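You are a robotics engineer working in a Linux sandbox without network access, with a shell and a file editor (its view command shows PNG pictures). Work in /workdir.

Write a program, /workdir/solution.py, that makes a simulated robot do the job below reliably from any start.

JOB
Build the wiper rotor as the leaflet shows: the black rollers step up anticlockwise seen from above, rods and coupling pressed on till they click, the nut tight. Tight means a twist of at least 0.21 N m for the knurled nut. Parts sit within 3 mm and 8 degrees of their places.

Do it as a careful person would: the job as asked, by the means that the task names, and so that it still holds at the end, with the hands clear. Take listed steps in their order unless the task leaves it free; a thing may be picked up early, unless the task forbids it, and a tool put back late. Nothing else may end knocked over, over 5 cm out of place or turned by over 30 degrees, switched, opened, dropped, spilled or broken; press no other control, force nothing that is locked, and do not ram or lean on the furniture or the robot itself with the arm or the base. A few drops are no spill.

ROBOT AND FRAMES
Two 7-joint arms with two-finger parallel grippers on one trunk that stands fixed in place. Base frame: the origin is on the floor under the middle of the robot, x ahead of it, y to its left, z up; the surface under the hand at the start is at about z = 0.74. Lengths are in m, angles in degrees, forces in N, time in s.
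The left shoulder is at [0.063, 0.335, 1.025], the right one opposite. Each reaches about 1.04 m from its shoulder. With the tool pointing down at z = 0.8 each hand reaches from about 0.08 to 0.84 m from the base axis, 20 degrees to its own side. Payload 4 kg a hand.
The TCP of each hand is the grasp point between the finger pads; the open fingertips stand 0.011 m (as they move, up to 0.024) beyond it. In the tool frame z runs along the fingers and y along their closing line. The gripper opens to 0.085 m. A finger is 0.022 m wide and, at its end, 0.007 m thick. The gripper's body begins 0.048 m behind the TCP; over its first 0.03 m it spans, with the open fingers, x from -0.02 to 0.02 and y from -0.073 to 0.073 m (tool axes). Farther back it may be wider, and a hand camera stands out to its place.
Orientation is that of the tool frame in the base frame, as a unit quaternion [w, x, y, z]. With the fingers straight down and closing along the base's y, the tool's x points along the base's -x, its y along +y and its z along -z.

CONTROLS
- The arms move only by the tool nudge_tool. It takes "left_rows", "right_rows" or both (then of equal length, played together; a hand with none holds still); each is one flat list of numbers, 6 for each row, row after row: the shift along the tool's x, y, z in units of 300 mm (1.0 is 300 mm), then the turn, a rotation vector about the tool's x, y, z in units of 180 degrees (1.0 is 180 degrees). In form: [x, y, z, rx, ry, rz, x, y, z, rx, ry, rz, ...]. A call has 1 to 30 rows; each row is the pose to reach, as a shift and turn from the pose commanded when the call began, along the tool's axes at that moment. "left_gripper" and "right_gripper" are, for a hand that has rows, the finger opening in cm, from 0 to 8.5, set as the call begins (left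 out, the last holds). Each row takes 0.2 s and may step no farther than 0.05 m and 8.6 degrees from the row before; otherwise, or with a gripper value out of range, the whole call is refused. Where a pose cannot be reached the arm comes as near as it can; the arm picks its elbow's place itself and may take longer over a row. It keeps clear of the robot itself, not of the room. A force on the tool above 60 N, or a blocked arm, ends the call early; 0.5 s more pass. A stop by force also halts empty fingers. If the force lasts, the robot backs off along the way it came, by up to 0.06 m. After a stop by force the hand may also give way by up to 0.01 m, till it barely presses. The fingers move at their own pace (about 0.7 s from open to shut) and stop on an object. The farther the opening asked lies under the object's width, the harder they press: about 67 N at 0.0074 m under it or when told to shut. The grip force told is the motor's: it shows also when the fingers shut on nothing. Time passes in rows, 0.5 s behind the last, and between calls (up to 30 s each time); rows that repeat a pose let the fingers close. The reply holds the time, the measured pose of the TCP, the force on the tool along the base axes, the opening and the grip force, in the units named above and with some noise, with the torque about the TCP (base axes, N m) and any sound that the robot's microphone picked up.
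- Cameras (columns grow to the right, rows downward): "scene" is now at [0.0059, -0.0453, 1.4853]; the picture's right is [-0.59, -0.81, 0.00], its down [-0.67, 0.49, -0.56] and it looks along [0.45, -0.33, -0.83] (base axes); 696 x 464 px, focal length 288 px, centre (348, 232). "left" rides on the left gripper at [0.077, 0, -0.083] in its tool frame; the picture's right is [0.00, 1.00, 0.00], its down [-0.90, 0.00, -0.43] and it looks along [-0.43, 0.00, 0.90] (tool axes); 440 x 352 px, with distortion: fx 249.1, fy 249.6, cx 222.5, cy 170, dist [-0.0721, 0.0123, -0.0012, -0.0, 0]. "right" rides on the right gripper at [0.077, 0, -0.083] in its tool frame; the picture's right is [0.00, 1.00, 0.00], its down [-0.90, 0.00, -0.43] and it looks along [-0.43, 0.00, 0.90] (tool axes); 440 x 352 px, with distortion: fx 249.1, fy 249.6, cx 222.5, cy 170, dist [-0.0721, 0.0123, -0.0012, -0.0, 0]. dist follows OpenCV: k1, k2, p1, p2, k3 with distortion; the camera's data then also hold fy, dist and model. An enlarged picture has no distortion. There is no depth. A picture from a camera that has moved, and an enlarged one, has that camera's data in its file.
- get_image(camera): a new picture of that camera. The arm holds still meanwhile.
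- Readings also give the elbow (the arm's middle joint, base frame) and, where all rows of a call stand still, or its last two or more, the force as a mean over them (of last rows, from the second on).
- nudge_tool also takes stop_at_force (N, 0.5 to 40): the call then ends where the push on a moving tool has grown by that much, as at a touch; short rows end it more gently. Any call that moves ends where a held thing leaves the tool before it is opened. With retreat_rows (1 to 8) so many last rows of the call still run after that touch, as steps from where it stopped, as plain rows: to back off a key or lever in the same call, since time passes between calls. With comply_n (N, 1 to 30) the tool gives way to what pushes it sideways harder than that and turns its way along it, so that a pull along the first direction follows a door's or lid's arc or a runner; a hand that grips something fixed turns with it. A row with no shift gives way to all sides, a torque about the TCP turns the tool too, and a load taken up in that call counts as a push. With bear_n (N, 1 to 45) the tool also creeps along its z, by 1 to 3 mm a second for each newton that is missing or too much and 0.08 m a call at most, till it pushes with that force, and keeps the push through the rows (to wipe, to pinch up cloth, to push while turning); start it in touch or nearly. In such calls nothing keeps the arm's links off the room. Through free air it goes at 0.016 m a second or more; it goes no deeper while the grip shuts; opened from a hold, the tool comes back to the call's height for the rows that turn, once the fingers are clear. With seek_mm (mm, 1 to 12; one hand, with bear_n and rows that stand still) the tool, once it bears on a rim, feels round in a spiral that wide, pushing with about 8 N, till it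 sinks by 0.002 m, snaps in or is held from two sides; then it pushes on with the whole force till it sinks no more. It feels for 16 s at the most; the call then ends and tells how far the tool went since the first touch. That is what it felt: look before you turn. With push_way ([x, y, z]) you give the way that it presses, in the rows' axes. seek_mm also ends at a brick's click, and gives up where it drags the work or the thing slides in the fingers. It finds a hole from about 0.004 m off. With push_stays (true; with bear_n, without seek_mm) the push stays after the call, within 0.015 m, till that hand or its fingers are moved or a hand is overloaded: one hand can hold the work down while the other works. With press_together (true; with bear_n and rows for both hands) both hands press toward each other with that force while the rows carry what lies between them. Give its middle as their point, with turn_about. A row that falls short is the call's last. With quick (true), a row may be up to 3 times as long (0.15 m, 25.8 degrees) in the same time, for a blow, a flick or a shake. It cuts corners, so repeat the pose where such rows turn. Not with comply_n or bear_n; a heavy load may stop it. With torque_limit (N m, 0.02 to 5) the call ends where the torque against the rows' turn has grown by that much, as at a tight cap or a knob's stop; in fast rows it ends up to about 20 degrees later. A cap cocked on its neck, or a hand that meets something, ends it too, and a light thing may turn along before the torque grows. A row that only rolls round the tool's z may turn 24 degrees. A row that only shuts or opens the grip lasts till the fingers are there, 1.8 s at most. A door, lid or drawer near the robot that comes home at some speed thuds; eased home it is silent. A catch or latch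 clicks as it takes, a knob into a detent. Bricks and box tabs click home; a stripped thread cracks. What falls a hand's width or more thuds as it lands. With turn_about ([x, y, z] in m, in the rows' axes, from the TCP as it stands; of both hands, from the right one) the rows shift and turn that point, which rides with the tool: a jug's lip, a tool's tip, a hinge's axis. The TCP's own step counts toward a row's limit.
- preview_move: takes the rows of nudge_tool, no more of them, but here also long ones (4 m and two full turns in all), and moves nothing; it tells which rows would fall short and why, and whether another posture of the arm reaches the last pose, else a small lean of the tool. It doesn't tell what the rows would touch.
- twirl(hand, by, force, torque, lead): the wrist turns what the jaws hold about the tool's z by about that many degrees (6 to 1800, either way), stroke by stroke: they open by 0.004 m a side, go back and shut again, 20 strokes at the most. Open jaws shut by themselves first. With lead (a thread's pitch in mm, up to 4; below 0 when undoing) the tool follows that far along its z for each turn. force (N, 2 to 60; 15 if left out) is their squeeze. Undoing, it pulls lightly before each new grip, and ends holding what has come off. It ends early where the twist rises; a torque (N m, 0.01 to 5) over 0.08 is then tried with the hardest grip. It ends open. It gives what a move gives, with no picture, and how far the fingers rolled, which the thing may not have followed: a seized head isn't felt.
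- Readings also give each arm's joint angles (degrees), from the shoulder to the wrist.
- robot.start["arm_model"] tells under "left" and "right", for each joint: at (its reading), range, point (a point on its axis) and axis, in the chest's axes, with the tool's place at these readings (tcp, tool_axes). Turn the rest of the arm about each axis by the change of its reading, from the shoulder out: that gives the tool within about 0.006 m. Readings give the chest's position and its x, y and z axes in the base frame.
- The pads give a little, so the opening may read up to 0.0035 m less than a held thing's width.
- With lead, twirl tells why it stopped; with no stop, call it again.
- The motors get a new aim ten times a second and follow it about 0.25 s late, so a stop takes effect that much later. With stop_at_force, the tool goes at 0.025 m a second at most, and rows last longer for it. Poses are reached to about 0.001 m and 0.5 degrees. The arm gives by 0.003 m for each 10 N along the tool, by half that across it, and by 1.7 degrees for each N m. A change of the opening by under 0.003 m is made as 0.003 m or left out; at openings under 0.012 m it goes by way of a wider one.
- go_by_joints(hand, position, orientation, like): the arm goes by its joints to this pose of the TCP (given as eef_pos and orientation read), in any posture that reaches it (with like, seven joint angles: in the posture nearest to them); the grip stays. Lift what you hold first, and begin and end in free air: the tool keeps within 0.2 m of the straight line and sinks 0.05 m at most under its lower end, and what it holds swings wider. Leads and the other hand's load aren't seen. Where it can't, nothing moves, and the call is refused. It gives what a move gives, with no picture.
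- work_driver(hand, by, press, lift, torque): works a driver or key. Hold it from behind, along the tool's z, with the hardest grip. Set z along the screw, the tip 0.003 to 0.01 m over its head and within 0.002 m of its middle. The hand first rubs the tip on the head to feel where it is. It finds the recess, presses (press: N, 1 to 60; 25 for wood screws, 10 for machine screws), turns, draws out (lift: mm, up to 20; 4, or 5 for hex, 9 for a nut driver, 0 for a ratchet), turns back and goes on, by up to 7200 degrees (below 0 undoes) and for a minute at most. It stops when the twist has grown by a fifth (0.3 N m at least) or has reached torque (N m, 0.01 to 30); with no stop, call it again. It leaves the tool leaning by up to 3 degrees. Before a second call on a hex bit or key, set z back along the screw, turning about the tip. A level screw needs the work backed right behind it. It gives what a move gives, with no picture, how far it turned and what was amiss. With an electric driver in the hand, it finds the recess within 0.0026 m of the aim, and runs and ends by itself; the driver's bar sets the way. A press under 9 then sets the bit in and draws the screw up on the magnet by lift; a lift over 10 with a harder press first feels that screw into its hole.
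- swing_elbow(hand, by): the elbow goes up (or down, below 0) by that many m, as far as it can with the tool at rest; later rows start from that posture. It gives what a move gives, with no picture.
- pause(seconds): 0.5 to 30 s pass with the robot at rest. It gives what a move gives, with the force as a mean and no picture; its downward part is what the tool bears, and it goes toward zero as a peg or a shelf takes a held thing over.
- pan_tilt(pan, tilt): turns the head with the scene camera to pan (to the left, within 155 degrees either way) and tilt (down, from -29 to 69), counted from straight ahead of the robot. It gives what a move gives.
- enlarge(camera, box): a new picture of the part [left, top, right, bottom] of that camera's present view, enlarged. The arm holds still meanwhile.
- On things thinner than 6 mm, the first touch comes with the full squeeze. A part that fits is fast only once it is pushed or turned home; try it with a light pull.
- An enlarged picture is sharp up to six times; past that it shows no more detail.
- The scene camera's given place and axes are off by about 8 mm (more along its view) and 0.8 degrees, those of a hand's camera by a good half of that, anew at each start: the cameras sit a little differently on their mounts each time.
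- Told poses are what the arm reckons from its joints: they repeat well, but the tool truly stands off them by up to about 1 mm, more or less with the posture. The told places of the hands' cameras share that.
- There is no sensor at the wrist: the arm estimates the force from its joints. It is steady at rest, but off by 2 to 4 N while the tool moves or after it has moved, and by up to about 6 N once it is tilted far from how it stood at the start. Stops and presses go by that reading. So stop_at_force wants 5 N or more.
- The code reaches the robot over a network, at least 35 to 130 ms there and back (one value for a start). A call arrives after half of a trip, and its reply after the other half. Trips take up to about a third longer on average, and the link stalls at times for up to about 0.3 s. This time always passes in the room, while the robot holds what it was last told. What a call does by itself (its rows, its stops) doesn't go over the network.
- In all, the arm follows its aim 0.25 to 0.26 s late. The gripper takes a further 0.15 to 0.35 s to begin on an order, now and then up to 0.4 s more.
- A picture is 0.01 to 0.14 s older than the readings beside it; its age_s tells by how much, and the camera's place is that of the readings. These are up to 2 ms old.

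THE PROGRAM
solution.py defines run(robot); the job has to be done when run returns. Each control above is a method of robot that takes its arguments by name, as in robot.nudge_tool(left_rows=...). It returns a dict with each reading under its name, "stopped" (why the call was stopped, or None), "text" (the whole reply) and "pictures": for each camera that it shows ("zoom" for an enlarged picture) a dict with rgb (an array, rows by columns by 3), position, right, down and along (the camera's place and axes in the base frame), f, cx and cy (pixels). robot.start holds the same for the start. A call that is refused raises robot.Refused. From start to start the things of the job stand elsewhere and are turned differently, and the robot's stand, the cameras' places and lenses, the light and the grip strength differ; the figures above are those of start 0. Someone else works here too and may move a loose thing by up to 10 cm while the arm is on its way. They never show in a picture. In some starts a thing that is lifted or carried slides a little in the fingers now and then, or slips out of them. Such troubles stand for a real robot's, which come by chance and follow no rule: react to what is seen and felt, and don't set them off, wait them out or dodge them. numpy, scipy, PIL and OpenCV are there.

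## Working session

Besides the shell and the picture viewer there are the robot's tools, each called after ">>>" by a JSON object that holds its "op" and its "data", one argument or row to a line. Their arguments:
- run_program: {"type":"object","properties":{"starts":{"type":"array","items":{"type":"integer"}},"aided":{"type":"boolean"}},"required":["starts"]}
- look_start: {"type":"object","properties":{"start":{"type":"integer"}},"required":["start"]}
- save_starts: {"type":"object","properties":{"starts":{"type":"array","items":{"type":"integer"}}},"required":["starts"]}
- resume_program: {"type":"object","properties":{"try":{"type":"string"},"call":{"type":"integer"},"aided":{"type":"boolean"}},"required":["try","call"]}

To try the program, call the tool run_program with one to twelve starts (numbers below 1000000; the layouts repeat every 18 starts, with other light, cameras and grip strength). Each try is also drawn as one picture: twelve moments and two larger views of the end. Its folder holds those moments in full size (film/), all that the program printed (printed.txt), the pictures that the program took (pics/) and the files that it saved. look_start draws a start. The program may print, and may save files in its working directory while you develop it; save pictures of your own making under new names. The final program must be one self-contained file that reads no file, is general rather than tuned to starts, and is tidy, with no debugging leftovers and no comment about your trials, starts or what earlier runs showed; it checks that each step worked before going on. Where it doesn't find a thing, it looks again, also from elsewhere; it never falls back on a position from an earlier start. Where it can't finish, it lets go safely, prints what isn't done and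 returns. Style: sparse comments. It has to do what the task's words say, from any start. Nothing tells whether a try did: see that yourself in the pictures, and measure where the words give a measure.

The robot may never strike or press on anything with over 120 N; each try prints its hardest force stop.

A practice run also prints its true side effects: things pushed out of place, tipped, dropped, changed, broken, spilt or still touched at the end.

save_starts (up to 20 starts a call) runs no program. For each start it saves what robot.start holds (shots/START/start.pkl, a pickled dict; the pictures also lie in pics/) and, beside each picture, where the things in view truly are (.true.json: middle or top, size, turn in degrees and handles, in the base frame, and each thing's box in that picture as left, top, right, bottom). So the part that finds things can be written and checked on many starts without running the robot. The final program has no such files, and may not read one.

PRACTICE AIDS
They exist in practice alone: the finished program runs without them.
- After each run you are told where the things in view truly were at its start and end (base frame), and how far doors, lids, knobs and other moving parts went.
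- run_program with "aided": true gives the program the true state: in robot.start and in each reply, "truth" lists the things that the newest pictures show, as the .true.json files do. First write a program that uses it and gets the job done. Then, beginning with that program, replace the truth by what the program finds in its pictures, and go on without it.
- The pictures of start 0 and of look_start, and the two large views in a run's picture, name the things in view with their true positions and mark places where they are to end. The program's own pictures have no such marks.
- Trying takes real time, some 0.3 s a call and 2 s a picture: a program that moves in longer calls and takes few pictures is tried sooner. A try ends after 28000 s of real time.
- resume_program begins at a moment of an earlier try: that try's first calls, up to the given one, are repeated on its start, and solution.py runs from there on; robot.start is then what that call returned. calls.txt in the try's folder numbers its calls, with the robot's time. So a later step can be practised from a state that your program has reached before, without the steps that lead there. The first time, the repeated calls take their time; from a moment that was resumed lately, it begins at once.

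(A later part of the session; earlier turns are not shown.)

```bash
cd /workdir; diff -ru src_040 src | head -300
```

```text
diff -ru src_040/a_geom.py src/a_geom.py
--- src_040/a_geom.py	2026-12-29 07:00:02.153946999 +0000
+++ src/a_geom.py	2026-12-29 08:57:33.051179627 +0000
@@ -3,7 +3,7 @@
 Lengths are in mm and angles in degrees; the robot's own units appear only in Hand.
 """
 from copy import copy
-from itertools import product
+from itertools import combinations, product
 
 import cv2
 import numpy as np
@@ -253,7 +253,7 @@
 # From the rack's middle: the wall, the taped-off area, the logger and the places where a part may be put down.
 WALL, TAPE = -240.0, 395.0
 WORK_AREA = vec(-415, -235, -50), vec(70, 380, 50)
-LOGGER = np.array([(x, y, 100) for x in range(-170, 0, 20) for y in range(480, 600, 20)], float)
+LOGGER = np.array([(x, y, 100) for x in range(-170, 60, 20) for y in range(480, 600, 20)], float)
 SPOTS = np.array([(x, y, 0) for x in range(-370, -60, 30) for y in range(-160, 360, 30)], float)
 # From the right end of its foot.
 LEAFLET = np.array([(0.52 * z - 4, y, z) for y in range(-8, 450, 18) for z in range(0, 290, 18)])
diff -ru src_040/b_vision.py src/b_vision.py
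--- src_040/b_vision.py	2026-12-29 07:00:02.153980988 +0000
+++ src/b_vision.py	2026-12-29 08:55:59.239418587 +0000
@@ -33,10 +33,10 @@
 class View:
     """An undistorted picture from the hand camera."""
 
-    def __init__(self, picture, trim):
+    def __init__(self, picture, trim, mount=MOUNT):
         axes = np.stack([picture['right'], picture['down'], picture['along']], 1)
         self.told = Pose(1000 * np.asarray(picture['position']), Rotation.from_matrix(axes).as_matrix())
-        self.tool = self.told * MOUNT.inverse()
+        self.tool = self.reckoned = self.told * mount.inverse()
         self.eye = self.told.varied(trim)
         self.f, self.centre = picture['f'], vec(picture['cx'], picture['cy']) - 0.5
         self.rgb = np.ascontiguousarray(picture['rgb'][..., :3])
diff -ru src_040/d_hand.py src/d_hand.py
--- src_040/d_hand.py	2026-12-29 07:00:02.153931641 +0000
+++ src/d_hand.py	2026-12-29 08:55:59.239680909 +0000
@@ -97,8 +97,9 @@
     def __init__(self, robot, side):
         self.robot, self.side = robot, side
         self.chain = Chain(robot.start, side)
-        self.bias = np.zeros(3)
-        self.trim = np.zeros(6)
+        self.mount = MOUNT          # where on the tool the camera is told to be
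+        self.trim = np.zeros(6)     # how it truly sits, from there
+        self.bias = np.zeros(3)     # from the told TCP to the one that goes with the camera's told place
         self.heard = ''
         self.read(robot.start)
         self.aim = self.tool
@@ -171,15 +172,24 @@
 
     def snap(self, box):
         reply = self.robot.enlarge(camera=self.side, box=[int(round(v)) for v in box])
-        view = View(reply['pictures']['zoom'], self.trim)
+        view = View(reply['pictures']['zoom'], self.trim, self.mount)
+        view.reckoned = self.tool.shifted(-self.bias)
         view.boxes = np.delete(gripper_boxes(self.opening), range(1, 7), 0)
         self.bias = self.bias + view.tool.p - self.tool.p
         self.tool = view.tool
         return view
 
+    def find_mount(self, views):
+        """Tells the mount's shift, which turns with the tool, from the bias, which is small and nearly level."""
+        rows = [np.c_[view.reckoned.R, np.eye(3)] for view in views] + [np.diag([0.05, 0.05, 0.05, 0.15, 0.15, 0.6])]
+        gaps = [view.told.p - view.reckoned(MOUNT.p) for view in views] + [np.zeros(6)]
+        shift, self.bias = np.linalg.lstsq(np.vstack(rows), np.concatenate(gaps), rcond=None)[0].reshape(2, 3)
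+        self.mount = MOUNT.shifted(shift)
+        self.read(self.reply)
+
     def look(self, points, margin=10.0):
         """An enlarged picture that holds the points, with margin round them."""
-        d = (self.tool * MOUNT.varied(self.trim)).local(np.atleast_2d(points))
+        d = (self.tool * self.mount.varied(self.trim)).local(np.atleast_2d(points))
         depth = np.maximum(d[:, 2:], 30)
         uv = d[:, :2] / depth
         uv = LENS_CENTRE + LENS_F * uv / (1 + 0.06 * np.minimum((uv ** 2).sum(1, keepdims=True), 1))
diff -ru src_040/f_job.py src/f_job.py
--- src_040/f_job.py	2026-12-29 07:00:02.154001126 +0000
+++ src/f_job.py	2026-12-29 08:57:33.050827665 +0000
@@ -4,7 +4,7 @@
 HOVER = 22.0
 DRAG = 30.0
 TIGHT = 0.21
-TRIM_SPREAD = vec(3.5, 3.5, 6, 0.5, 0.5, 0.5)
+TRIM_SPREAD = vec(3.5, 3.5, 9, 0.5, 0.5, 0.5)
 SCANS = [[(320, -170), (470, -170), (620, -170)],
          [(600, 30), (450, 30), (300, 30), (300, -330), (450, -330), (600, -330)]]
 
@@ -297,7 +297,7 @@
                 self.enter(part)
 
     def examine(self, part):
-        """The part as it rests, from close looks from several sides; None if it isn't there."""
+        """The part as it rests, from close looks from several sides, of which one may be blocked; or None."""
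         screens, views, rolls = self.screens() + [p.screen for p in self.parts if p is not part], [], []
         for roll in (0, -70, 70, -35, 35, -110, 110, -145, 145):
             places = [self.viewpoint(part.middle, 250, roll, tilt) for tilt in (10, -5, -25)]
@@ -306,8 +306,11 @@
                 self.travel(places[0], high=True)
                 views.append(self.hand.look(part.points, 25))
                 rolls.append(roll)
-        found = identify(views, part, screens) if views else None
-        return found and Part(part.kind, found.pose)
+        for unhidden in [views] * bool(views) + list(combinations(views, 2)) * (len(views) > 2):
+            found = identify(unhidden, part, screens)
+            if found:
+                return Part(part.kind, found.pose)
+        return None
 
     def sighted(self, kind, pose, screens, rise=0):
         """Whether such a part stands at pose, or up to rise higher; it is looked for from several sides if need be."""
@@ -352,6 +355,7 @@
             self.rotor = poses[-1]
             raise Trouble('the pictures of the rotor do not agree')
         self.rotor, self.hand.trim = rotor, trim
+        self.hand.find_mount(views)
 
     def prepare(self):
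         self.spare.go(Pose((400, 400, BENCH + 380), tool_axes(30)))
```

```bash
cd /workdir; cat src/a_geom.py src/b_vision.py
```

```text
"""Builds the wiper rotor with the right arm, guided by its hand camera.

Lengths are in mm and angles in degrees; the robot's own units appear only in Hand.
"""
from copy import copy
from itertools import combinations, product

import cv2
import numpy as np
from scipy.optimize import least_squares
from scipy.spatial import cKDTree
from scipy.spatial.transform import Rotation

UP = np.array([0.0, 0.0, 1.0])
BENCH = 740.0


class Trouble(Exception):
    """A step did not work; it may be tried again."""


class GiveUp(Exception):
    """The job cannot be carried on."""


def vec(*values):
    return np.array(values, float)


def norm(v):
    return float(np.linalg.norm(v))


def price(option):
    return option[0]


def wrap(angle, period=360.0):
    return (angle + period / 2) % period - period / 2


def bearing(v):
    return float(np.degrees(np.arctan2(v[1], v[0])))


def heading(angle):
    return vec(np.cos(np.radians(angle)), np.sin(np.radians(angle)), 0)


def turn(v):
    return Rotation.from_rotvec(v, degrees=True).as_matrix()


def turn_of(R):
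    return Rotation.from_matrix(R).as_rotvec(degrees=True)


def tool_axes(yaw, tilt=0.0):
    """Fingers down and leaning towards yaw by tilt; the camera is on the side opposite to yaw."""
    return turn(UP * yaw) @ turn([0, -tilt, 0]) @ np.diag([-1.0, 1.0, -1.0])


class Pose:
    def __init__(self, p=(0, 0, 0), R=np.eye(3)):
        self.p, self.R = np.array(p, float), R

    def __call__(self, points):
        return np.asarray(points) @ self.R.T + self.p

    def __mul__(self, other):
        return Pose(self(other.p), self.R @ other.R)

    def inverse(self):
        return Pose(-self.p @ self.R, self.R.T)

    def local(self, points):
        return (np.asarray(points) - self.p) @ self.R

    def shifted(self, d):
        return Pose(self.p + d, self.R)

    def varied(self, x):
        return Pose(self.p + self.R @ x[:3], self.R @ turn(x[3:]))

    @property
    def yaw(self):
        return bearing(self.R[:, 0])

    @property
    def lean(self):
        return float(np.degrees(np.arccos(np.clip(self.R[2, 2], -1, 1))))


def upright(p, yaw=0.0):
    return Pose(p, turn(UP * yaw))


def circle(x, y, z, r, n):
    a = np.linspace(0, 2 * np.pi, n, endpoint=False)
    out = np.stack([np.cos(a), np.sin(a), 0 * a], 1)
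    return vec(x, y, z) + r * out, np.cross(UP, out)


def segment(a, b, step):
    a, b = vec(*a), vec(*b)
    t = np.linspace(0, 1, max(2, int(norm(b - a) / step) + 1))[:, None]
    return a + t * (b - a), (b - a) / norm(b - a) + 0 * t


class Shape:
    """Circular rims (x, y, z, r), upright cylinders (x, y, z0, z1, r) and straight edges.

    Walls show their sides as edges; cores only hide what is behind them.
    """

    def __init__(self, rims=(), walls=(), cores=(), lines=()):
        self.rims, self.walls, self.cores, self.lines = list(rims), list(walls), list(cores), list(lines)

    def __add__(self, other):
        return Shape(self.rims + other.rims, self.walls + other.walls,
                     self.cores + other.cores, self.lines + other.lines)

    def at(self, x, y, z):
        def move(cylinders):
            return [(a + x, b + y, z0 + z, z1 + z, r) for a, b, z0, z1, r in cylinders]
        return Shape([(a + x, b + y, c + z, r) for a, b, c, r in self.rims], move(self.walls), move(self.cores),
                     [(vec(*a) + (x, y, z), vec(*b) + (x, y, z)) for a, b in self.lines])

    def hides(self, points, eye):
        hidden = np.zeros(len(points), bool)
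        d = eye - points
        d[np.abs(d[:, 2]) < 1e-6, 2] = 1e-6
        for x, y, z0, z1, r in self.walls + self.cores:
            ends = np.clip((vec(z0 + 0.3, z1 - 0.3) - points[:, 2:]) / d[:, 2:], 0, 1)
            t0, t1 = ends.min(1), ends.max(1)
            o = points[:, :2] - (x, y)
            t = np.clip(-(o * d[:, :2]).sum(1) / ((d[:, :2] ** 2).sum(1) + 1e-9), t0, t1)
            hidden |= (np.linalg.norm(o + t[:, None] * d[:, :2], axis=1) < r - 0.3) & (t1 > t0)
        return hidden

    def outline(self, eye):
        """The edge points seen from eye, and the edges' directions."""
        curves = [circle(*rim, int(np.clip(4 * rim[3], 24, 120))) for rim in self.rims]
        curves += [segment(a, b, 2.5) for a, b in self.lines]
        for x, y, z0, z1, r in self.walls:
            d = eye[:2] - (x, y)
            half = np.degrees(np.arccos(min(1.0, r / max(norm(d), 1e-6))))
            for side in (-1, 1):
                foot = vec(x, y, 0) + r * heading(bearing(d) + side * half)
                curves.append(segment(foot + UP * (z0 + 0.9), foot + UP * (z1 - 0.9), 2.5))
        points, along = np.vstack([c[0] for c in curves]), np.vstack([c[1] for c in curves])
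        seen = ~self.hides(points, eye)
        return points[seen], along[seen]

    def tops(self):
        """Points round the top of each cylinder, for keeping clear of it."""
        return np.vstack([circle(x, y, z1, r, int(np.clip(r, 8, 40)))[0] for x, y, _, z1, r in self.walls + self.cores])


def sleeve(height, radius, bore):
    return Shape([(0, 0, height, radius - 0.5), (0, 0, height, bore), (0, 0, 0.3, radius)],
                 [(0, 0, 0, height, radius)])


def marks(shape):
    """The part of the shape's outline that tells how it is turned."""
    return Shape([rim for rim in shape.rims if rim[0] or rim[1]], shape.walls, shape.cores)


PITCH_RADIUS = 44.0
SOCKETS = [PITCH_RADIUS * heading(120 * k) for k in range(3)]
SOCKET_TOP = 20.0
SHOULDER = 123.0
SHAFT_TOP = 192.0
ROD_FOOT = 4.5
COUPLING_FOOT = 178.0
THREAD_PITCH = 1.75
RUN_DOWN = 2160.0       # about how far the nut turns till it meets the dish
RACK_TOP = 30.0
RACK_SLOTS = [vec(0, y, 0) for y in (60, 0, -60)]


def spider_shape():
    shape = Shape([(0, 0, 20, 14.3), (0, 0, 20, 7.25)], cores=[(0, 0, 0, 20, 15)])
    for s in SOCKETS:
        side = np.cross(UP, s) * 5.5 / PITCH_RADIUS
        shape += Shape([(*s[:2], 8, 11), (*s[:2], 8, 5.6)], cores=[(*s[:2], 0, 8, 11), (*0.55 * s[:2], 0, 8, 5.5)],
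                       lines=[(0.4 * s + k * side + 8 * UP, 0.75 * s + k * side + 8 * UP) for k in (-1, 1)])
    return shape


def turned(*steps, top=(), bottom=()):
    """A round part as seen from any side: its steps (z0, z1, r) and the radii of further rims on its end faces."""
    rims = [(0, 0, z, r - 0.4) for z0, z1, r in steps for z in (z0, z1)]
    rims += [(0, 0, steps[-1][1], r) for r in top] + [(0, 0, 0, r) for r in bottom]
    return Shape(rims, [(0, 0, *step) for step in steps])


class Kind:
    def __init__(self, label, count, height, width, pinch, shape, body, colour, face=0, least=0.6, slide=0):
        self.label, self.count, self.height, self.width, self.shape = label, count, height, width, shape
        self.pinch = pinch      # height of the fingertips over its foot
        self.body = body        # its shape once it has fallen over
        self.colour = colour    # ranges of lightness and yellowness against the mat
        self.face = face        # radius of a circle on the top face, where its colour is read
        self.least = least      # how well its edges have to match
        self.slide = slide      # how far it may slide down its rod once let go
        self.keyed = not slide  # it has a right way up
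        self.hull = np.vstack([shape.tops(), shape.tops() * (1, 1, 0)])

    def at_rest(self, spot, yaw, lean):
        """Its pose over spot when it stands (lean 0), lies (90), is upside down (180) or leans."""
        R = turn(UP * yaw) @ turn([0, lean, 0])
        middle = spot + UP * (abs(R[2, 0]) * self.width + abs(R[2, 2]) * self.height) / 2
        return Pose(middle - R[:, 2] * self.height / 2, R)

    def width_at(self, grip):
        """Its width between the pads when grip is its pose in the tool's frame."""
        return self.height if abs(grip.R[1, 2]) > 0.7 else self.width


STEEL, YELLOW = ((-0.6, 3), (-0.4, 0.1)), ((-0.5, 3), (0.2, 3))
ROD_SHAPE = Shape([(0, 0, 135, 2.5), (0, 0, 0.5, 5)], [(0, 0, 0, 129, 5)], [(0, 0, 129, 135, 3)])
ROD = Kind('guide rod', 3, 135, 10, 103, ROD_SHAPE, ROD_SHAPE, STEEL)
RING = Kind('thrust ring', 3, 9, 22, 0.5, Shape([(0, 0, 9, 10.5), (0, 0, 9, 6.5)], cores=[(0, 0, 0, 9, 11)]),
            turned((0, 9, 11), top=[6.5], bottom=[6.5]), ((0, 3), (0.03, 0.7)), 8.5, slide=65)
BLACK = Kind('black roller', 3, 20, 26, 3, sleeve(20, 13, 7.5), turned((0, 20, 13), top=[7.5], bottom=[7.5]),
             ((-4, 0.3), (-0.45, 0.1)), 10, 0.42, slide=55)
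WHITE = Kind('white roller', 6, 36, 26, 14, sleeve(36, 13, 7.5), turned((0, 36, 13), top=[7.5], bottom=[7.5]),
             ((0.35, 3), (-0.4, 0.05)), 10, 0.7, slide=45)
SPIDER = Kind('top spider', 1, 20, 30, 8.5, spider_shape(), None, STEEL, 11, 0.5)
DISH = Kind('distributor dish', 1, 14, 54, 1.2,
            Shape([(0, 0, 12, 27), (0, 0, 12, 24.4), (0, 0, 14, 12), (0, 0, 14, 7.25)],
                  cores=[(0, 0, 0, 12, 27), (0, 0, 0, 14, 12)]),
            turned((0, 12, 27), (12, 14, 12), top=[7.25], bottom=[7.25]), STEEL, 9.6, 0.5)
NUT = Kind('knurled nut', 1, 17, 32, 5, Shape([(0, 0, 17, 15.3), (0, 0, 17, 6.25)], cores=[(0, 0, 0, 17, 16)]),
           turned((0, 5, 11), (5, 17, 15.8), top=[6.25], bottom=[6.25]), YELLOW, 11, 0.7)
BAND = Shape([(0, 0, 8, 17), (0, 0, 12, 17)])
COUPLING = Kind('coupling', 1, 22, 34, 5, Shape([(0, 0, 22, 16.4), (0, 0, 0.1, 17)], [(0, 0, 0, 21.5, 17)]) + BAND,
                turned((0, 22, 17), bottom=[5]) + BAND, YELLOW, 4, 0.7)
LOOSE = [RING, BLACK, WHITE, SPIDER, DISH, NUT, COUPLING]

DISC = Shape([(0, 0, 12, 60)], cores=[(0, 0, 0, 12, 60)])
SHAFT = Shape(cores=[(0, 0, 12, 20, 15), (0, 0, 20, SHOULDER, 10.3), (0, 0, SHOULDER, 156, 7.3),
                     (0, 0, 156, 174, 6.3), (0, 0, 174, SHAFT_TOP, 5)])
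BOSSES = Shape([(x, y, SOCKET_TOP, r) for x, y, _ in SOCKETS for r in (10.5, 6.7)],
               cores=[(x, y, 12, SOCKET_TOP, 11) for x, y, _ in SOCKETS])
RACK = Shape(cores=[(0, y, 0, RACK_TOP, 19) for y in range(-60, 61, 15)],
             lines=[((x, -75, RACK_TOP), (x, 75, RACK_TOP)) for x in (-19, 19)]
             + [((-15, y, RACK_TOP), (15, y, RACK_TOP)) for y in (-79.5, 79.5)])


# From the rack's middle: the wall, the taped-off area, the logger and the places where a part may be put down.
WALL, TAPE = -240.0, 395.0
WORK_AREA = vec(-415, -235, -50), vec(70, 380, 50)
LOGGER = np.array([(x, y, 100) for x in range(-170, 60, 20) for y in range(480, 600, 20)], float)
SPOTS = np.array([(x, y, 0) for x in range(-370, -60, 30) for y in range(-160, 360, 30)], float)
# From the right end of its foot.
LEAFLET = np.array([(0.52 * z - 4, y, z) for y in range(-8, 450, 18) for z in range(0, 290, 18)])

# ---------------------------------------------------------------- seeing

MOUNT = Pose((76.7, 0, -83.0), np.stack([vec(0, 1, 0), vec(-0.9026, 0, -0.4305), vec(-0.4305, 0, 0.9026)], 1))
FRAME = (440, 352)
LENS_F, LENS_CENTRE = 249.3, vec(222.5, 170)


def sample(image, uv, how=cv2.INTER_LINEAR):
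    return cv2.remap(image, uv.astype(np.float32), None, how, borderMode=cv2.BORDER_CONSTANT)


def edge_field(log_image, valid=None):
    """Edge directions as doubled angles, near unit length at every clear edge."""
    gx = cv2.Sobel(log_image, cv2.CV_32F, 1, 0) / 8
    gy = cv2.Sobel(log_image, cv2.CV_32F, 0, 1) / 8
    field = np.dstack([(gx * gx - gy * gy).sum(2), (2 * gx * gy).sum(2)])
    power = np.linalg.norm(field, axis=2)
    floor = 12 * np.median(power if valid is None else power[valid]) + 2e-4
    field /= (power + floor)[..., None]
    return field if valid is None else field * valid[..., None]


def doubled(normals):
    return np.stack([normals[:, 0] ** 2 - normals[:, 1] ** 2, 2 * normals[:, 0] * normals[:, 1]], 1)


def screened(screens, points, eye):
    """Which points are hidden behind any of the screens (shape, pose)."""
    return sum((shape.hides(pose.local(points), pose.local(eye)) for shape, pose in screens), np.zeros(len(points))) > 0


class View:
    """An undistorted picture from the hand camera."""

    def __init__(self, picture, trim, mount=MOUNT):
        axes = np.stack([picture['right'], picture['down'], picture['along']], 1)
        self.told = Pose(1000 * np.asarray(picture['position']), Rotation.from_matrix(axes).as_matrix())
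        self.tool = self.reckoned = self.told * mount.inverse()
        self.eye = self.told.varied(trim)
        self.f, self.centre = picture['f'], vec(picture['cx'], picture['cy']) - 0.5
        self.rgb = np.ascontiguousarray(picture['rgb'][..., :3])
        self.develop(cv2.GaussianBlur(np.log(self.rgb.astype(np.float32) + 20), (0, 0), 0.8))
        self.boxes = np.zeros((0, 2, 3))
        green = self.rgb[::2, ::2][self.log[::2, ::2, 1] - self.log[::2, ::2, 0] > 0.09]
        self.mat = np.median(green, axis=0) if len(green) > 200 else vec(60, 85, 70)

    def develop(self, log, softness=1.0):
        self.log, self.field, self.softness = log, edge_field(log), softness
        self.noise = float(np.median(np.linalg.norm(np.diff(log, axis=1), axis=2)))
        return self

    def hues(self):
        """The view with only the edges between mat and not mat; shiny steel shows no sharp edge in its lightness."""
        red = cv2.GaussianBlur(self.log[..., 0] - self.log[..., 1], (0, 0), 1)
        return copy(self).develop(np.dstack([2 * np.minimum(red, 0.05)] * 3), 1.8)

    def pixel(self, points):
        d = self.eye.local(points)
        return d[..., :2] / np.maximum(d[..., 2:], 1.0) * self.f + self.centre

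    def ground(self, uv, z):
        uv = np.asarray(uv, float)
        d = np.concatenate([(uv - self.centre) / self.f, np.ones(uv.shape[:-1] + (1,))], -1) @ self.eye.R.T
        return self.eye.p + d * (z - self.eye.p[2]) / np.minimum(d[..., 2:], -0.2)

    def scale(self, point):
        return self.f / max(self.eye.local(point)[2], 1.0)

    def shows(self, points, margin=4):
        """Which points are in the picture and not behind the gripper."""
        uv = self.pixel(points)
        inside = (uv > margin).all(-1) & (uv < vec(*self.rgb.shape[1::-1]) - margin).all(-1)
        eye = self.tool.local(self.eye.p)
        d = self.tool.local(points) - eye + 1e-9
        for low, high in self.boxes:
            a, b = (low - eye) / d, (high - eye) / d
            enter, leave = np.minimum(a, b).max(-1), np.maximum(a, b).min(-1)
            inside &= ~((enter < leave) & (enter < 1) & (leave > 0))
        return inside

    def outline(self, shape, pose, screens=()):
        points, along = shape.outline(pose.local(self.eye.p))
        seen = self.shows(pose(points)) & ~screened(screens, pose(points), self.eye.p)
        return points[seen], along[seen]

    def normals(self, pose, points, along):
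        uv = self.pixel(pose(points))
        t = self.pixel(pose(points + 0.1 * along)) - uv
        t /= np.linalg.norm(t, axis=1)[:, None] + 1e-12
        return uv, t[:, ::-1] * (1, -1)

    def edges(self, pose, points, along, reach):
        """The nearest clear edge across each outline point: its pixel, the normal and a weight."""
        uv, n = self.normals(pose, points, along)
        if not len(uv):
            return uv, n, np.zeros(0)
        k = np.arange(-np.ceil(reach) - 1.5, np.ceil(reach) + 1.6, 0.5)
        line, sideways = uv[:, None] + n[:, None] * k[:, None], n[:, None, ::-1] * (1, -1)
        profile = sum(sample(self.log, line + a * sideways, cv2.INTER_CUBIC) for a in (-1.5, 0, 1.5)) / 3
        g, k = np.linalg.norm(profile[:, 2:] - profile[:, :-2], axis=2), k[1:-1]
        least = max(0.025, 2.2 * self.noise)
        peak = (g[:, 1:-1] >= g[:, 2:]) & (g[:, 1:-1] > g[:, :-2]) & (g[:, 1:-1] > least) & (g[:, 1:-1] < 3)
        merit = peak * np.sqrt(g[:, 1:-1]) * np.exp(-0.5 * (k[1:-1] / reach) ** 2)
        i, j = np.arange(len(uv)), merit.argmax(1) + 1
        a, b, c = g[i, j - 1], g[i, j], g[i, j + 1]
        found = merit.max(1) > 0
        offset = found * (k[j] + 0.25 * np.clip((a - c) / np.minimum(a - 2 * b + c, -1e-9), -2, 2))
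        return uv + n * offset[:, None], n, found * np.minimum(1, b / (3 * least))

    def support(self, shape, pose, screens=(), slack=0.5):
        """The share of the visible outline that has an edge within slack."""
        points, along = self.outline(shape, pose, screens)
        if len(points) < 10:
            return 0.0
        limit = max(1.0, slack * self.softness * self.scale(pose(points.mean(0))))
        uv, n, w = self.edges(pose, points, along, limit)
        aligned = (sample(self.field, uv[None])[0] * doubled(n)).sum(1) > 0.1
        return float(np.mean((w > 0) & aligned & (np.linalg.norm(uv - self.pixel(pose(points)), axis=1) < limit)))

    def covered(self, screens, widest=50):
        """1 where a pixel shows any of the screens; cylinders of a wider radius, like the disc, don't count."""
        mask = np.zeros(self.rgb.shape[:2], np.uint8)
        for shape, pose in screens:
            for x, y, z0, z1, r in shape.walls + shape.cores:
                rims = pose(np.vstack([circle(x, y, z, r + 1, 16)[0] for z in (z0, z1)]))
                if r < widest:
                    cv2.fillConvexPoly(mask, cv2.convexHull(np.clip(self.pixel(rims), -3000, 3000).astype(np.int32)), 1)
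        return mask

    def blurred(self, step, point, masked=()):
        """The edge field, softened for a search in such steps, without the edges of the masked things."""
        field = self.field * (1 - self.covered(masked))[..., None]
        return cv2.GaussianBlur(field, (0, 0), max(0.5, 0.4 * step * self.scale(point)))

    def scores(self, field, pose, points, along, shifts):
        """How well the outline matches the field at each of the shifts."""
        n = doubled(self.normals(pose, points, along)[1])
        return (sample(field, self.pixel(pose(points)[None] + shifts[:, None])) * n).sum(2).mean(1)

    def search(self, shape, poses, shifts, step, screens=(), masked=()):
        """The best match among the poses, each tried with all the shifts."""
        field, best, merit = self.blurred(step, poses[0].p, masked), poses[0], -np.inf
        for pose in poses:
            points, along = self.outline(shape, pose, screens)
            if len(points) < 10:
                continue
            score = self.scores(field, pose, points, along, shifts)
            if score.max() > merit:
                best, merit = pose.shifted(shifts[score.argmax()]), score.max()
        return best

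    def green(self, points):
        """Which points are as green as the mat."""
        colour = sample(self.log, self.pixel(points))
        return colour[..., 1] - colour[..., 0] > 0.45 * np.log((self.mat[1] + 20) / (self.mat[0] + 20))

    def colour(self, points):
        """The median colour of those points that can be seen."""
        points = points[self.shows(points, 1)]
        if len(points) < 3:
            return None
        return np.median(sample(self.rgb, self.pixel(points)[None])[0], axis=0)


def grid(a, b, reach_a, reach_b, step):
    i, j = np.meshgrid(*[np.arange(-n, n + 1) for n in (reach_a // step, reach_b // step)])
    return step * (i.reshape(-1, 1) * vec(*a) + j.reshape(-1, 1) * vec(*b))


def level_grid(reach, step):
    return grid((1, 0, 0), (0, 1, 0), reach, reach, step)


def fit(views, shape, pose, spread, reach=2.0, screens=(), trim=None, trim_spread=None, prior=None):
    """Settles the pose on the edges in the views; spread is how far each of its six numbers may go from prior.

    With trim, the camera's mounting error is fitted too and returned as well.
    """
    prior = prior or pose
    sigma = np.maximum(np.concatenate([spread, [] if trim is None else trim_spread]), 1e-3)
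    start = prior.inverse() * pose
    x = np.concatenate([start.p, turn_of(start.R), [] if trim is None else trim])

    def place(x):
        if trim is not None:
            for view in views:
                view.eye = view.told.varied(x[6:])
        return prior.varied(x[:6])

    def project(x):
        now = place(x)
        return np.vstack([view.pixel(now(points)) for view, (points, _) in zip(views, outlines)])

    widest = max(2.0, reach * views[0].scale(pose.p))
    for pixels in np.geomspace(widest, 1.5, 5):
        now = place(x)
        outlines = [view.outline(shape, now, screens) for view in views]
        uv, n, w = map(np.concatenate, zip(*[view.edges(now, *o, pixels) for view, o in zip(views, outlines)]))
        if w.sum() < 5:
            break
        base = project(x)
        J = np.stack([((project(x + 0.01 * e) - base) * n).sum(1) * 100 for e in np.eye(len(x))], 1) * sigma
        r0, step, soft = ((base - uv) * n).sum(1), np.zeros(len(x)), max(0.5, pixels / 3)
        for _ in range(4):
            weight = 0.1 * w / (soft ** 2 + (r0 + J @ step) ** 2)
            step = -np.linalg.solve(J.T @ (J * weight[:, None]) + np.eye(len(x)), J.T @ (weight * r0) + x / sigma)
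        x = x + sigma * step
    return place(x) if trim is None else (place(x), x[6:])


def raster(view, z, step):
    """A level grid of points that covers the picture."""
    h, w = view.rgb.shape[:2]
    corners = view.ground([(0, 0), (w, 0), (0, h), (w, h)], z)
    low = np.maximum(corners.min(0), view.eye.p - 480)
    high = np.minimum(corners.max(0), view.eye.p + 480)
    x, y = np.meshgrid(np.arange(low[0], high[0], step), np.arange(low[1], high[1], step))
    return np.dstack([x, y, z + 0 * x])


def peaks(score, least, apart):
    return np.argwhere((score > least) & (score >= cv2.dilate(score, np.ones((apart, apart), np.uint8))))


def correlate(image, kernel):
    return cv2.filter2D(image, -1, kernel, borderType=cv2.BORDER_CONSTANT)


class TopView:
    """A picture redrawn as from straight above, true to scale (1 px = 1 mm) at one height."""

    def __init__(self, view, z):
        self.points = raster(view, z, 1)
        (h, w), (rows, columns) = view.rgb.shape[:2], self.points.shape[:2]
        self.valid = np.repeat(np.repeat(view.shows(self.points[::4, ::4]), 4, 0), 4, 1)[:rows, :columns]
        self.valid = cv2.erode(self.valid.astype(np.uint8), np.ones((5, 5), np.uint8)) > 0
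        blur = 0.5 * view.scale(view.ground((w / 2, h / 2), z))
        source = cv2.GaussianBlur(view.log, (0, 0), blur) if blur > 0.6 else view.log
        self.field = edge_field(sample(source, view.pixel(self.points)), self.valid if self.valid.any() else None)

    def match(self, points, along, least):
        """Places where the outline, seen from above, matches at least that well."""
        half = int(np.abs(points[:, :2]).max()) + 3
        kernel = np.zeros((2 * half + 1, 2 * half + 1, 2), np.float32)
        cell = np.round(points[:, :2]).astype(int) + half
        np.add.at(kernel, (cell[:, 1], cell[:, 0]), -doubled(along) / len(points))
        score = sum(correlate(self.field[..., c], kernel[..., c]) for c in (0, 1))
        return [(float(score[i, j]), self.points[i, j]) for i, j in peaks(score, least, 13)]


def flat_outline(shape, z):
    """The shape's edges at about that height, closely sampled."""
    curves = [circle(*rim, int(8 * rim[3])) for rim in shape.rims if abs(rim[2] - z) < 1]
    curves += [segment(a, b, 1) for a, b in shape.lines if abs(a[2] - z) < 1]
    return np.vstack([c[0] for c in curves]), np.vstack([c[1] for c in curves])
```

```bash
cd /workdir; cat src/c_find.py src/d_hand.py
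```

```text
# ---------------------------------------------------------------- finding

class Part:
    def __init__(self, kind, pose, merit=1.0):
        self.kind, self.pose, self.merit = kind, pose, merit

    @property
    def rest(self):
        return 90 * round(self.pose.lean / 90)

    @property
    def askew(self):
        """Whether it leans on something or lies on top of it."""
        return abs(self.pose.lean - self.rest) > 6 or abs(self.points[:, 2].min() - BENCH) > 6

    @property
    def standing(self):
        return not self.rest and not self.askew

    @property
    def screen(self):
        return self.kind.body if self.rest else self.kind.shape, self.pose

    @property
    def middle(self):
        return self.pose(self.kind.height / 2 * UP)

    @property
    def points(self):
        levels = np.linspace(0, 1, 2 + self.kind.height // 14 * bool(self.rest))
        return self.pose(np.vstack([self.kind.shape.tops() * (1, 1, t) for t in levels]))

    def reversed(self):
        return Part(self.kind, self.pose * Pose(self.kind.height * UP, turn([0, 180, 0])), self.merit)


def suits(kind, colour, mat, shade=0.0):
    """Whether the colours are the part's, judged against the mat's; shade is how much darker they may be."""
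    ratio = np.log((colour + 3.0) / (mat + 3))
    light, red, yellow = ratio.mean(-1), ratio[..., 0] - ratio[..., 1], ratio[..., 1] - ratio[..., 2]
    (darkest, lightest), (bluest, yellowest) = kind.colour
    return (red > 0.05) & (darkest - shade <= light) & (light <= lightest) & (bluest <= yellow) & (yellow <= yellowest)


def has_colour(view, kind, pose):
    if pose.lean < 20 and kind is ROD:
        return True
    rims = [(1, kind.face)] if pose.lean < 20 else [(t, 0.28 * kind.width) for t in (0.2, 0.5, 0.8)]
    colour = view.colour(pose(np.vstack([circle(0, 0, t * kind.height, r, 24)[0] for t, r in rims])))
    return colour is not None and suits(kind, colour, view.mat, 0 if pose.lean < 20 else 0.4)


def mat_share(view, points):
    """The share of the visible points that show the mat."""
    points = points[view.shows(points, 1)]
    return float(view.green(points[None]).mean()) if len(points) > 4 else 0.0


def best_yaw(view, shape, p, screens=()):
    pose = view.search(shape, [upright(p, a) for a in range(0, 120, 4)], level_grid(2, 1), 2, screens)
    return fit([view], shape, pose, (3, 3, 0, 0, 0, 5), screens=screens)


def sight_rotor(view, shape):
    """The rotor's pose and how well the view bears it out; its scale is left open, as the camera may be off."""
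    top, (points, along), found = TopView(view, BENCH + 12), flat_outline(DISC, 12), []
    discs = [(-score, view.eye.p + (p - view.eye.p) / scale)
             for scale in np.linspace(0.955, 1.045, 7) for score, p in top.match(scale * points, along, 0.25)]
    for _, p in sorted(discs, key=price)[:6]:
        pose = best_yaw(view, shape, p - 12 * UP)
        if view.shows(pose(np.array(SOCKETS) + 12 * UP)).all():
            on_bench = upright(view.ground(view.pixel(pose.p), BENCH), pose.yaw)
            found.append((view.support(shape, pose, slack=0.8), on_bench))
    return max(found, key=lambda f: f[0], default=(0.0, None))


def sight_rack(view):
    top, found = TopView(view, BENCH + RACK_TOP), []
    points, along = flat_outline(RACK, RACK_TOP)
    for yaw in range(-9, 10, 3):
        R = turn(UP * yaw)
        found += [(score, upright((p[0], p[1], BENCH), yaw)) for score, p in top.match(points @ R.T, along @ R.T, 0.3)]
    for score, pose in sorted(found, key=lambda f: -f[0]):
        face = pose(grid((1, 0, 0), (0, 1, 0), 12, 72, 6) + RACK_TOP * UP)
        front = pose(segment((-45, -70, 0), (-45, 70, 0), 5)[0])
        if view.shows(face).all() and mat_share(view, face) < 0.3 and mat_share(view, front) > 0.4:
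            return score, fit([view], RACK, pose, (3, 3, 0, 0, 0, 3))
    return 0.0, None


def sight_leaflet(views, rack):
    """The right end of the leaflet's foot, where paper begins behind the rack; unseen, all of that strip is shunned."""
    along = np.arange(200, -180, -3.0)

    def paper(line, depth):
        points, votes = line(np.c_[depth + 0 * along, along, 0 * along]), 0 * along
        for view in views:
            colour = sample(view.rgb, view.pixel(points)[None])[0].astype(float)
            votes += view.shows(points) * np.sign(colour[:, 0] - 1.8 * view.mat[0])
        return np.sign(votes)

    best = (60, rack * upright((25, along[-1], 0)))
    for line in (rack * upright((x, 0, 0), yaw) for x in range(25, 85, 3) for yaw in range(-6, 7, 3)):
        gain = np.cumsum(2 * paper(line, 4) - paper(line, -4))
        if gain.max() > best[0]:
            best = (gain.max(), line * upright((0, along[gain.argmax()], 0)))
    return best[1]


def sight_parts(view, kinds):
    """The parts of these kinds that stand on the mat."""
    found, tops = [], {}
    for kind in kinds:
        level = kind.shape.rims[0][2]
        if level not in tops:
            tops[level] = TopView(view, BENCH + level)
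        for score, p in tops[level].match(*flat_outline(kind.shape, level), kind.least):
            pose = upright((p[0], p[1], BENCH))
            around = pose(circle(0, 0, 0, kind.width / 2 + 12, 36)[0])
            if not has_colour(view, kind, pose) or mat_share(view, around) < 0.3:
                continue
            if kind is SPIDER:
                pose = best_yaw(view, kind.shape, pose.p)
                arms = pose([t * s + 8 * UP for s in SOCKETS for t in (0.45, 0.55, 0.65, 0.75)])
                if view.support(Shape(kind.shape.rims[2:]), pose, slack=0.8) < 0.5 or mat_share(view, arms) > 0.3:
                    continue
            found.append(Part(kind, pose, score))
    return found


def patches(view, kind, rest, screens):
    """Poses at which a patch that isn't mat, nor any known thing, has the size of the fallen part."""
    points = raster(view, BENCH + (kind.width if rest == 90 else kind.height) / 2, 2)
    odd, known = ~view.green(points), np.zeros(points.shape[:2], np.uint8)
    known[odd] = screened(screens, view.ground(view.pixel(points[odd]), BENCH), view.eye.p)
    known = cv2.dilate(known, np.ones((5, 5), np.uint8)) > 0
    field = (view.shows(points) * np.where(odd, ~known, -1)).astype(np.float32)
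    half = (max(kind.height, kind.width) + 30) // 4
    x, y = 2.0 * np.mgrid[-half:half + 1, -half:half + 1][::-1]
    yaws, scores = range(0, 180, 180 if rest == 180 else 3 if kind is ROD else 15), []
    for c, s, _ in map(heading, yaws):
        beyond = np.hypot(x, y) - kind.width / 2 if rest == 180 else \
            np.maximum(abs(c * x + s * y) - kind.height / 2, abs(c * y - s * x) - kind.width / 2)
        inner, outer = beyond < -0.5, (beyond > 3) & (beyond < 8)
        scores.append(correlate(field, inner / inner.sum() - 0.6 * outer / outer.sum()))
    best, score = np.argmax(scores, axis=0), np.max(scores, axis=0)
    found = sorted(peaks(score, 0.45 if kind is ROD else 0.9, half | 1), key=lambda cell: -score[tuple(cell)])
    return [kind.at_rest(vec(*points[i, j, :2], BENCH), yaws[best[i, j]], rest) for i, j in found[:6]]


def blotches(view, kind, screens):
    """Guesses at a part that is half hidden or on the disc: blobs of its colour that nothing known accounts for."""
    points = raster(view, BENCH + 18, 2)
    uv, blob = view.pixel(points), kind.width / 8
    odd = view.shows(points) & ~view.green(points) & suits(kind, sample(view.rgb, uv), view.mat)
    scores = []
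    for widest in (50, 100):
        field = (odd & (sample(view.covered(screens, widest), uv) == 0)).astype(np.float32)
        scores.append(cv2.GaussianBlur(field, (0, 0), blob) - 1.3 * cv2.GaussianBlur(field, (0, 0), 4 * blob))
    score = np.max(scores, axis=0)
    return [Part(kind, upright(points[i, j] - kind.height / 2 * UP), score[i, j] / 2) for i, j in peaks(score, 0.2, 15)]


def rated(views, kind, pose, screens):
    return Part(kind, pose, np.mean([view.support(kind.body, pose, screens, slack=0.7) for view in views]))


def settle(views, kind, spot, yaw, rest, screens, reach):
    """The part in that rest that best fits the views near spot."""
    turns = [0] if rest != 90 else range(-4, 5) if kind is ROD else range(-24, 25, 6)
    poses, shifts = [kind.at_rest(spot, yaw + a, rest) for a in turns], level_grid(reach, 1)
    spread = (1, 3, 3, 4, 0.5, 0) if rest == 90 else (3, 3, 1, 0, 0, 0)
    starts = [view.search(kind.body, poses, shifts, 1, screens, screens if reach > 20 else ()) for view in views]
    found = [rated(views, kind, fit(views, kind.body, start, spread, screens=screens), screens) for start in starts]
    return max(found, key=lambda part: part.merit)


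def settle_askew(views, kind, spot, yaw, screens):
    """The part that best fits all the views near spot, at any lean and height."""
    if kind is ROD:
        ways = product(yaw + np.arange(-14, 15, 2), range(66, 115, 4))
    else:
        ways = [(yaw, lean) for lean in range(0, 181 if kind.keyed else 91, 15)
                for yaw in np.arange(0, 360, 15 / max(np.sin(np.radians(lean)), 0.04))]
    shifts = np.vstack([level_grid(24, 3) + z * UP for z in range(-15, 28, 3)])
    fields, starts = [view.blurred(3, spot, screens) for view in views], []
    for pose in (kind.at_rest(spot, *way) for way in ways):
        score = 0
        for view, field in zip(views, fields):
            points, along = kind.body.outline(pose.local(view.eye.p))
            every = 1 + len(points) // 70
            score += view.scores(field, pose, points[::every], along[::every], shifts)
        starts.append((-score.max(), pose.shifted(shifts[score.argmax()])))
    starts = sorted(starts, key=price)[:8]
    poses = [fit(views, kind.body, pose, (3, 3, 3, 8, 8, 0), reach=2.5, screens=screens) for _, pose in starts]
    found = [rated(views, kind, pose, screens) for pose in poses]
    return max(found, key=lambda part: (part.points[:, 2].min() > BENCH - 4, evidence(views, part, screens)))


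def credible(views, part):
    """Whether it has its colour; a lying rod must have mat on both sides, or any straight edge would pass for one."""
    offsets = (-11, 11) if part.kind is ROD and part.rest else ()
    sides = [part.pose(segment((0, y, 0), (0, y, ROD.height), 4)[0]) for y in offsets]
    return any(has_colour(view, part.kind, part.pose) for view in views) \
        and all(max(mat_share(view, side) for view in views) > 0.25 for side in sides)


def sight_fallen(view, kind, screens):
    """The parts of this kind that lie on their side or upside down."""
    found = []
    for rest in (90, 180) if kind in (DISH, NUT, COUPLING) else (90,) if kind.body else ():
        for pose in patches(view, kind, rest, screens):
            if has_colour(view, kind, pose):
                spot = vec(*Part(kind, pose).middle[:2], BENCH)
                found.append(settle([view], kind, spot, bearing(pose.R[:, 2]), rest, screens, 5))
    return [part for part in found if part.merit > 0.45 and credible([view], part)]


def evidence(views, part, screens):
    """How many more of the part's edge points are seen in the views than missed."""
    body, pose = part.kind.body, part.pose
    return sum(len(view.outline(body, pose, screens)[0]) * (2 * view.support(body, pose, screens, slack=0.7) - 1)
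               for view in views)


def taper(view, end, axis):
    """From 1 if the end from which a lying rod runs along axis is pointed, to -1 if it is blunt."""
    side = np.cross(axis, view.eye.p - end)
    along, across = np.meshgrid(np.arange(-7, 22, 0.25), np.arange(-10, 10, 0.25))
    points = end + along[..., None] * axis + across[..., None] * side / norm(side)
    red = sample(view.log[..., 0] - view.log[..., 1], view.pixel(points))
    mat, steel = np.median(red[abs(across) > 8.5]), np.median(red[(abs(across) < 2) & (along > 8)])
    widths = (red > (mat + steel) / 2).sum(0) / 4
    full = np.median(widths[-30:])
    narrowing = ((widths > 0.2 * full) & (widths < 0.85 * full)).sum() / 4
    return np.clip(narrowing - 2.7, -1, 1) if view.shows(points).all() and 7 < full < 11.5 and narrowing < 6 else 0


def pointing(views, rod):
    """The lying rod with its tip at the pointed end."""
    axis = rod.pose.R[:, 2]
    vote = sum(taper(view, rod.pose(ROD.height * UP), -axis) - taper(view, rod.pose.p, axis) for view in views)
    return rod if vote >= 0 else rod.reversed()


def identify(views, part, screens):
    """The part as it rests about there, or None."""
    kind, spot, yaw = part.kind, vec(*part.middle[:2], BENCH), bearing(part.pose.R[:, 2])
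    if kind is ROD and part.rest:
        best = settle([view.hues() for view in views], kind, spot, yaw, part.rest, screens, 20)
    elif kind is ROD:
        best = settle(views, kind, spot, yaw, 0, screens, 60)
    else:
        ways = [(0, 0)] + [(0, 180)] * kind.keyed + [(yaw, 90) for yaw in range(0, 360 if kind.keyed else 180, 45)]
        found = [settle(views, kind, spot, *way, screens, 20) for way in ways]
        best = max(found, key=lambda p: evidence(views, p, screens))
    if best.merit < 0.85 and len(views) > 1 and (kind is not ROD or part.rest):
        other = settle_askew(views, kind, spot, yaw, screens)
        if other.askew and other.merit > best.merit + 0.04 and other.points[:, 2].min() > BENCH - 4:
            best = other
    if best.merit > (0.6 if kind in (ROD, DISH) else 0.7) + 0.1 * (len(views) == 1) and credible(views, best):
        return pointing(views, best) if kind is ROD and best.rest else best
    return None


def distinct(sightings, screens):
    """One part for each thing in the sightings (part, view); what only overlaps a better one is left out."""
    parts, screens = [], list(screens)
    for part, view in sorted(sightings, key=lambda s: -s[0].merit - (s[0].kind in (SPIDER, DISH))):
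        same = [p for p in parts if p.kind is part.kind and norm(p.middle - part.middle) < 15]
        behind = view.ground(view.pixel(part.middle if part.rest else part.pose(part.kind.height * UP)), BENCH)[None]
        if same:
            same[0].merit = min(same[0].merit + 0.08, 1.0)
        elif not screened(screens, behind, view.eye.p)[0]:
            parts.append(part)
            screens.append(part.screen)
    return parts

# ---------------------------------------------------------------- moving

SHOULDERS = {'right': vec(60, -330, 1025), 'left': vec(60, 330, 1025)}
UPPER_ARM, FOREARM, WRIST_TO_TCP = 420.8, 314.3, 309.5
PALM = -48.0


def tip_reach(opening):
    """How far the fingertips stand beyond the TCP."""
    return float(np.interp(opening, [0, 26, 42, 54, 70, 85], [24, 23.2, 21.6, 19.7, 16, 11]))


def gripper_boxes(opening):
    half, tip = opening / 2, tip_reach(opening)
    boxes = [((-14, -42, -105), (14, 42, PALM)), ((-38, -38, -300), (38, 38, -104)),
             ((-57, -21, -129), (-30, 21, -87)), ((63, -17, -123), (103, 17, -86)),
             ((30, -8, -134), (70, 8, -107)), ((30, -46, -170), (86, 46, -137)), ((-65, -65, -380), (65, 65, -230))]
    finger = [((-11, half, tip - 38), (11, half + 7.5, tip)),
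              ((-9, half + 7, tip - 42), (9, half + 13.5, tip - 6)),
              ((-14.5, half, tip - 47), (14.5, half + 16, tip - 38)),
              ((-14.5, half, tip - 60), (14.5, half + 37, tip - 46)),
              ((-20, min(half, 14), -90), (20, half + 15, tip - 60)),
              ((-12, 40, -98), (12, max(70, half + 40), tip - 66))]
    for (x0, y0, z0), (x1, y1, z1) in finger:
        boxes += [((x0, y0, z0), (x1, y1, z1)), ((x0, -y1, z0), (x1, -y0, z1))]
    return np.array(boxes, float)


def posture(tool):
    """With the elbow up: shoulder-to-wrist distance, the wrist's bend and its roll (joint 7)."""
    d = tool.p - WRIST_TO_TCP * tool.R[:, 2] - SHOULDERS['right']
    span = norm(d)
    inner = np.arccos(np.clip((span ** 2 + FOREARM ** 2 - UPPER_ARM ** 2) / (2 * span * FOREARM), -1, 1))
    pitch = np.arcsin(d[2] / span) - inner
    forearm = np.cos(pitch) * heading(bearing(d)) + np.sin(pitch) * UP
    hinge = tool.R.T @ np.cross(forearm, tool.R[:, 2])
    bend = np.degrees(np.arccos(np.clip(forearm @ tool.R[:, 2], -1, 1)))
    swivel = np.degrees(np.arccos(np.clip(tool.R @ hinge @ heading(bearing(d) + 90) / (norm(hinge) + 1e-9), -1, 1)))
    return span, bend, float(np.degrees(np.arctan2(hinge[0], -hinge[1]))), swivel


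class Chain:
    """The arm's joints, from the robot's own model."""

    def __init__(self, start, side):
        model, chest = start['arm_model'][side], 1000 * vec(*start['chest position'])
        self.at, self.axes = vec(*model['at']), np.array(model['axis'])
        self.points = 1000 * np.array(model['point']) + chest
        tool = Rotation.from_matrix(np.array(model['tool_axes']).T)
        self.tool = Pose(1000 * vec(*model['tcp']) + chest, tool.as_matrix())

    def forward(self, angles):
        pose, points, axes = Pose(), [], []
        for point, axis, angle in zip(self.points, self.axes, angles - self.at):
            points.append(pose(point))
            axes.append(pose.R @ axis)
            R = turn(axis * angle)
            pose = pose * Pose(point - R @ point, R)
        return pose * self.tool, np.array(points), np.array(axes)

    def solve(self, goal):
        """Joint angles for a pose, with the elbow up."""
        angles = vec(bearing(goal.p - self.points[0]), 25, 0, 85, 0, 70, posture(goal)[2])
        free = [0, 1, 3, 4, 5, 6]
        for _ in range(40):
            tool, points, axes = self.forward(angles)
            error = np.r_[goal.p - tool.p, 300 * np.radians(turn_of(goal.R @ tool.R.T))]
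            J = np.vstack([np.cross(axes, tool.p - points).T, 300 * axes.T])[:, free]
            step = np.degrees(np.linalg.solve(J.T @ J + 100 * np.eye(6), J.T @ error))
            angles[free] += step * min(1, 15 / (np.abs(step).max() + 1e-9))
            if np.abs(step).max() < 0.05:
                break
        return angles

    def swing(self, start, goal):
        """The tool's poses as all the joints turn evenly from start to goal."""
        count = 2 + int(max(np.abs(goal - start)[:6].max(), abs(goal[6] - start[6]) / 4))
        return [self.forward(angles)[0] for angles in np.linspace(start, goal, count)]


def eased(poses, pace=1.0):
    """Rows along a path of closely spaced poses, starting and ending gently."""
    costs = [max(norm(b.p - a.p) / 45, norm(turn_of(a.R.T @ b.R)) / 7.8, 1e-6) for a, b in zip(poses, poses[1:])]
    marks = np.r_[0, np.cumsum(costs)] / pace
    count = int(np.ceil(max(1.35 * marks[-1], min(3, 8 * marks[-1]), 1)))
    speed = np.minimum(1, np.minimum(np.arange(count) + 0.8, count - np.arange(count) - 0.2) / (0.25 * count))
    rows = []
    for mark in np.cumsum(speed) / speed.sum() * marks[-1]:
        i = min(np.searchsorted(marks, mark), len(poses) - 1)
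        a, b, t = poses[i - 1], poses[i], (mark - marks[i - 1]) / (marks[i] - marks[i - 1])
        rows.append(Pose(a.p + t * (b.p - a.p), a.R @ turn(t * turn_of(a.R.T @ b.R))))
    return rows


class Hand:
    def __init__(self, robot, side):
        self.robot, self.side = robot, side
        self.chain = Chain(robot.start, side)
        self.mount = MOUNT          # where on the tool the camera is told to be
        self.trim = np.zeros(6)     # how it truly sits, from there
        self.bias = np.zeros(3)     # from the told TCP to the one that goes with the camera's told place
        self.heard = ''
        self.read(robot.start)
        self.aim = self.tool

    def read(self, reply):
        w, x, y, z = reply[self.side + '_orientation']
        self.reply = reply
        self.tool = Pose(1000 * vec(*reply[self.side + '_eef_pos']) + self.bias,
                         Rotation.from_quat([x, y, z, w]).as_matrix())
        self.opening = 1000 * reply[self.side + '_opening']
        self.gripping = self.opening > 3 and reply[self.side + '_grasp_force'] > 10
        self.force = vec(*reply[self.side + '_force'])
        self.torque = vec(*reply[self.side + '_ft_torque'])
        self.joints = vec(*reply[self.side + '_joint angles'])
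        self.heard += ' '.join(line for line in reply['text'].splitlines() if line.startswith('heard'))
        return reply['stopped']

    def play(self, rows, grip=None, onward=False, **options):
        """Goes through the poses, one a row; returns why it was stopped, or None.

        With onward they count from the last row instead of from the tool, which gives way under load.
        """
        if grip is not None:
            options[self.side + '_gripper'] = float(np.clip(grip, 0, 85)) / 10
        if not onward:
            self.aim = self.tool
        for first in range(0, len(rows), 30):
            numbers, last = [], np.zeros(3)
            for pose in rows[first:first + 30]:
                step = self.aim.inverse() * pose
                short = turn_of(step.R)
                last = min(short, short * (1 - 360 / max(norm(short), 1e-6)), key=lambda v: norm(v - last))
                numbers += [float(v) for v in np.r_[step.p / 300, last / 180]]
            stopped = self.read(self.robot.nudge_tool(**{self.side + '_rows': numbers}, **options))
            if stopped:
                return stopped
            self.aim = pose
        return None

    def go(self, goal, pace=1.0, rest=0, **options):
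        return self.play(eased([self.tool, goal], pace) + [goal] * rest, **options)

    def grip(self, opening):
        return self.play([self.tool] * 2, grip=opening)

    def bear(self, force, rows=(), **options):
        """Presses straight down with that force."""
        down = [float(v) for v in -UP @ self.tool.R]
        return self.play(rows or [self.tool] * 4, bear_n=force, push_way=down, **options)

    def unload(self):
        self.bear(2, [self.tool] * 6)

    def let_go(self, opening):
        """Takes the push off first, so that the hand doesn't dive as the fingers open."""
        if self.force[2] > 5:
            self.unload()
        self.grip(opening)

    def jump(self, goal):
        """Goes by the joints, which keeps the elbow up; rows would swing it towards the wall as the wrist rolls."""
        x, y, z, w = Rotation.from_matrix(goal.R).as_quat()
        return self.read(self.robot.go_by_joints(
            hand=self.side, position=[float(v) for v in (goal.p - self.bias) / 1000],
            orientation=[float(v) for v in (w, x, y, z)], like=[float(v) for v in self.chain.solve(goal)]))

    def raise_elbow(self, wall):
        if 1000 * self.reply[self.side + '_elbow'][1] < wall + 140:
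            self.read(self.robot.swing_elbow(hand=self.side, by=0.15))

    def snap(self, box):
        reply = self.robot.enlarge(camera=self.side, box=[int(round(v)) for v in box])
        view = View(reply['pictures']['zoom'], self.trim, self.mount)
        view.reckoned = self.tool.shifted(-self.bias)
        view.boxes = np.delete(gripper_boxes(self.opening), range(1, 7), 0)
        self.bias = self.bias + view.tool.p - self.tool.p
        self.tool = view.tool
        return view

    def find_mount(self, views):
        """Tells the mount's shift, which turns with the tool, from the bias, which is small and nearly level."""
        rows = [np.c_[view.reckoned.R, np.eye(3)] for view in views] + [np.diag([0.05, 0.05, 0.05, 0.15, 0.15, 0.6])]
        gaps = [view.told.p - view.reckoned(MOUNT.p) for view in views] + [np.zeros(6)]
        shift, self.bias = np.linalg.lstsq(np.vstack(rows), np.concatenate(gaps), rcond=None)[0].reshape(2, 3)
        self.mount = MOUNT.shifted(shift)
        self.read(self.reply)

    def look(self, points, margin=10.0):
        """An enlarged picture that holds the points, with margin round them."""
        d = (self.tool * self.mount.varied(self.trim)).local(np.atleast_2d(points))
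        depth = np.maximum(d[:, 2:], 30)
        uv = d[:, :2] / depth
        uv = LENS_CENTRE + LENS_F * uv / (1 + 0.06 * np.minimum((uv ** 2).sum(1, keepdims=True), 1))
        pad = margin * LENS_F / depth
        low, high = np.clip((uv - pad).min(0), 0, FRAME), np.clip((uv + pad).max(0), 0, FRAME)
        size = vec(*FRAME) * np.clip(((high - low) / FRAME).max(), 0.2, 1)
        low = np.clip((low + high - size) / 2, 0, FRAME - size)
        return self.snap([*low, *(low + size)])
```

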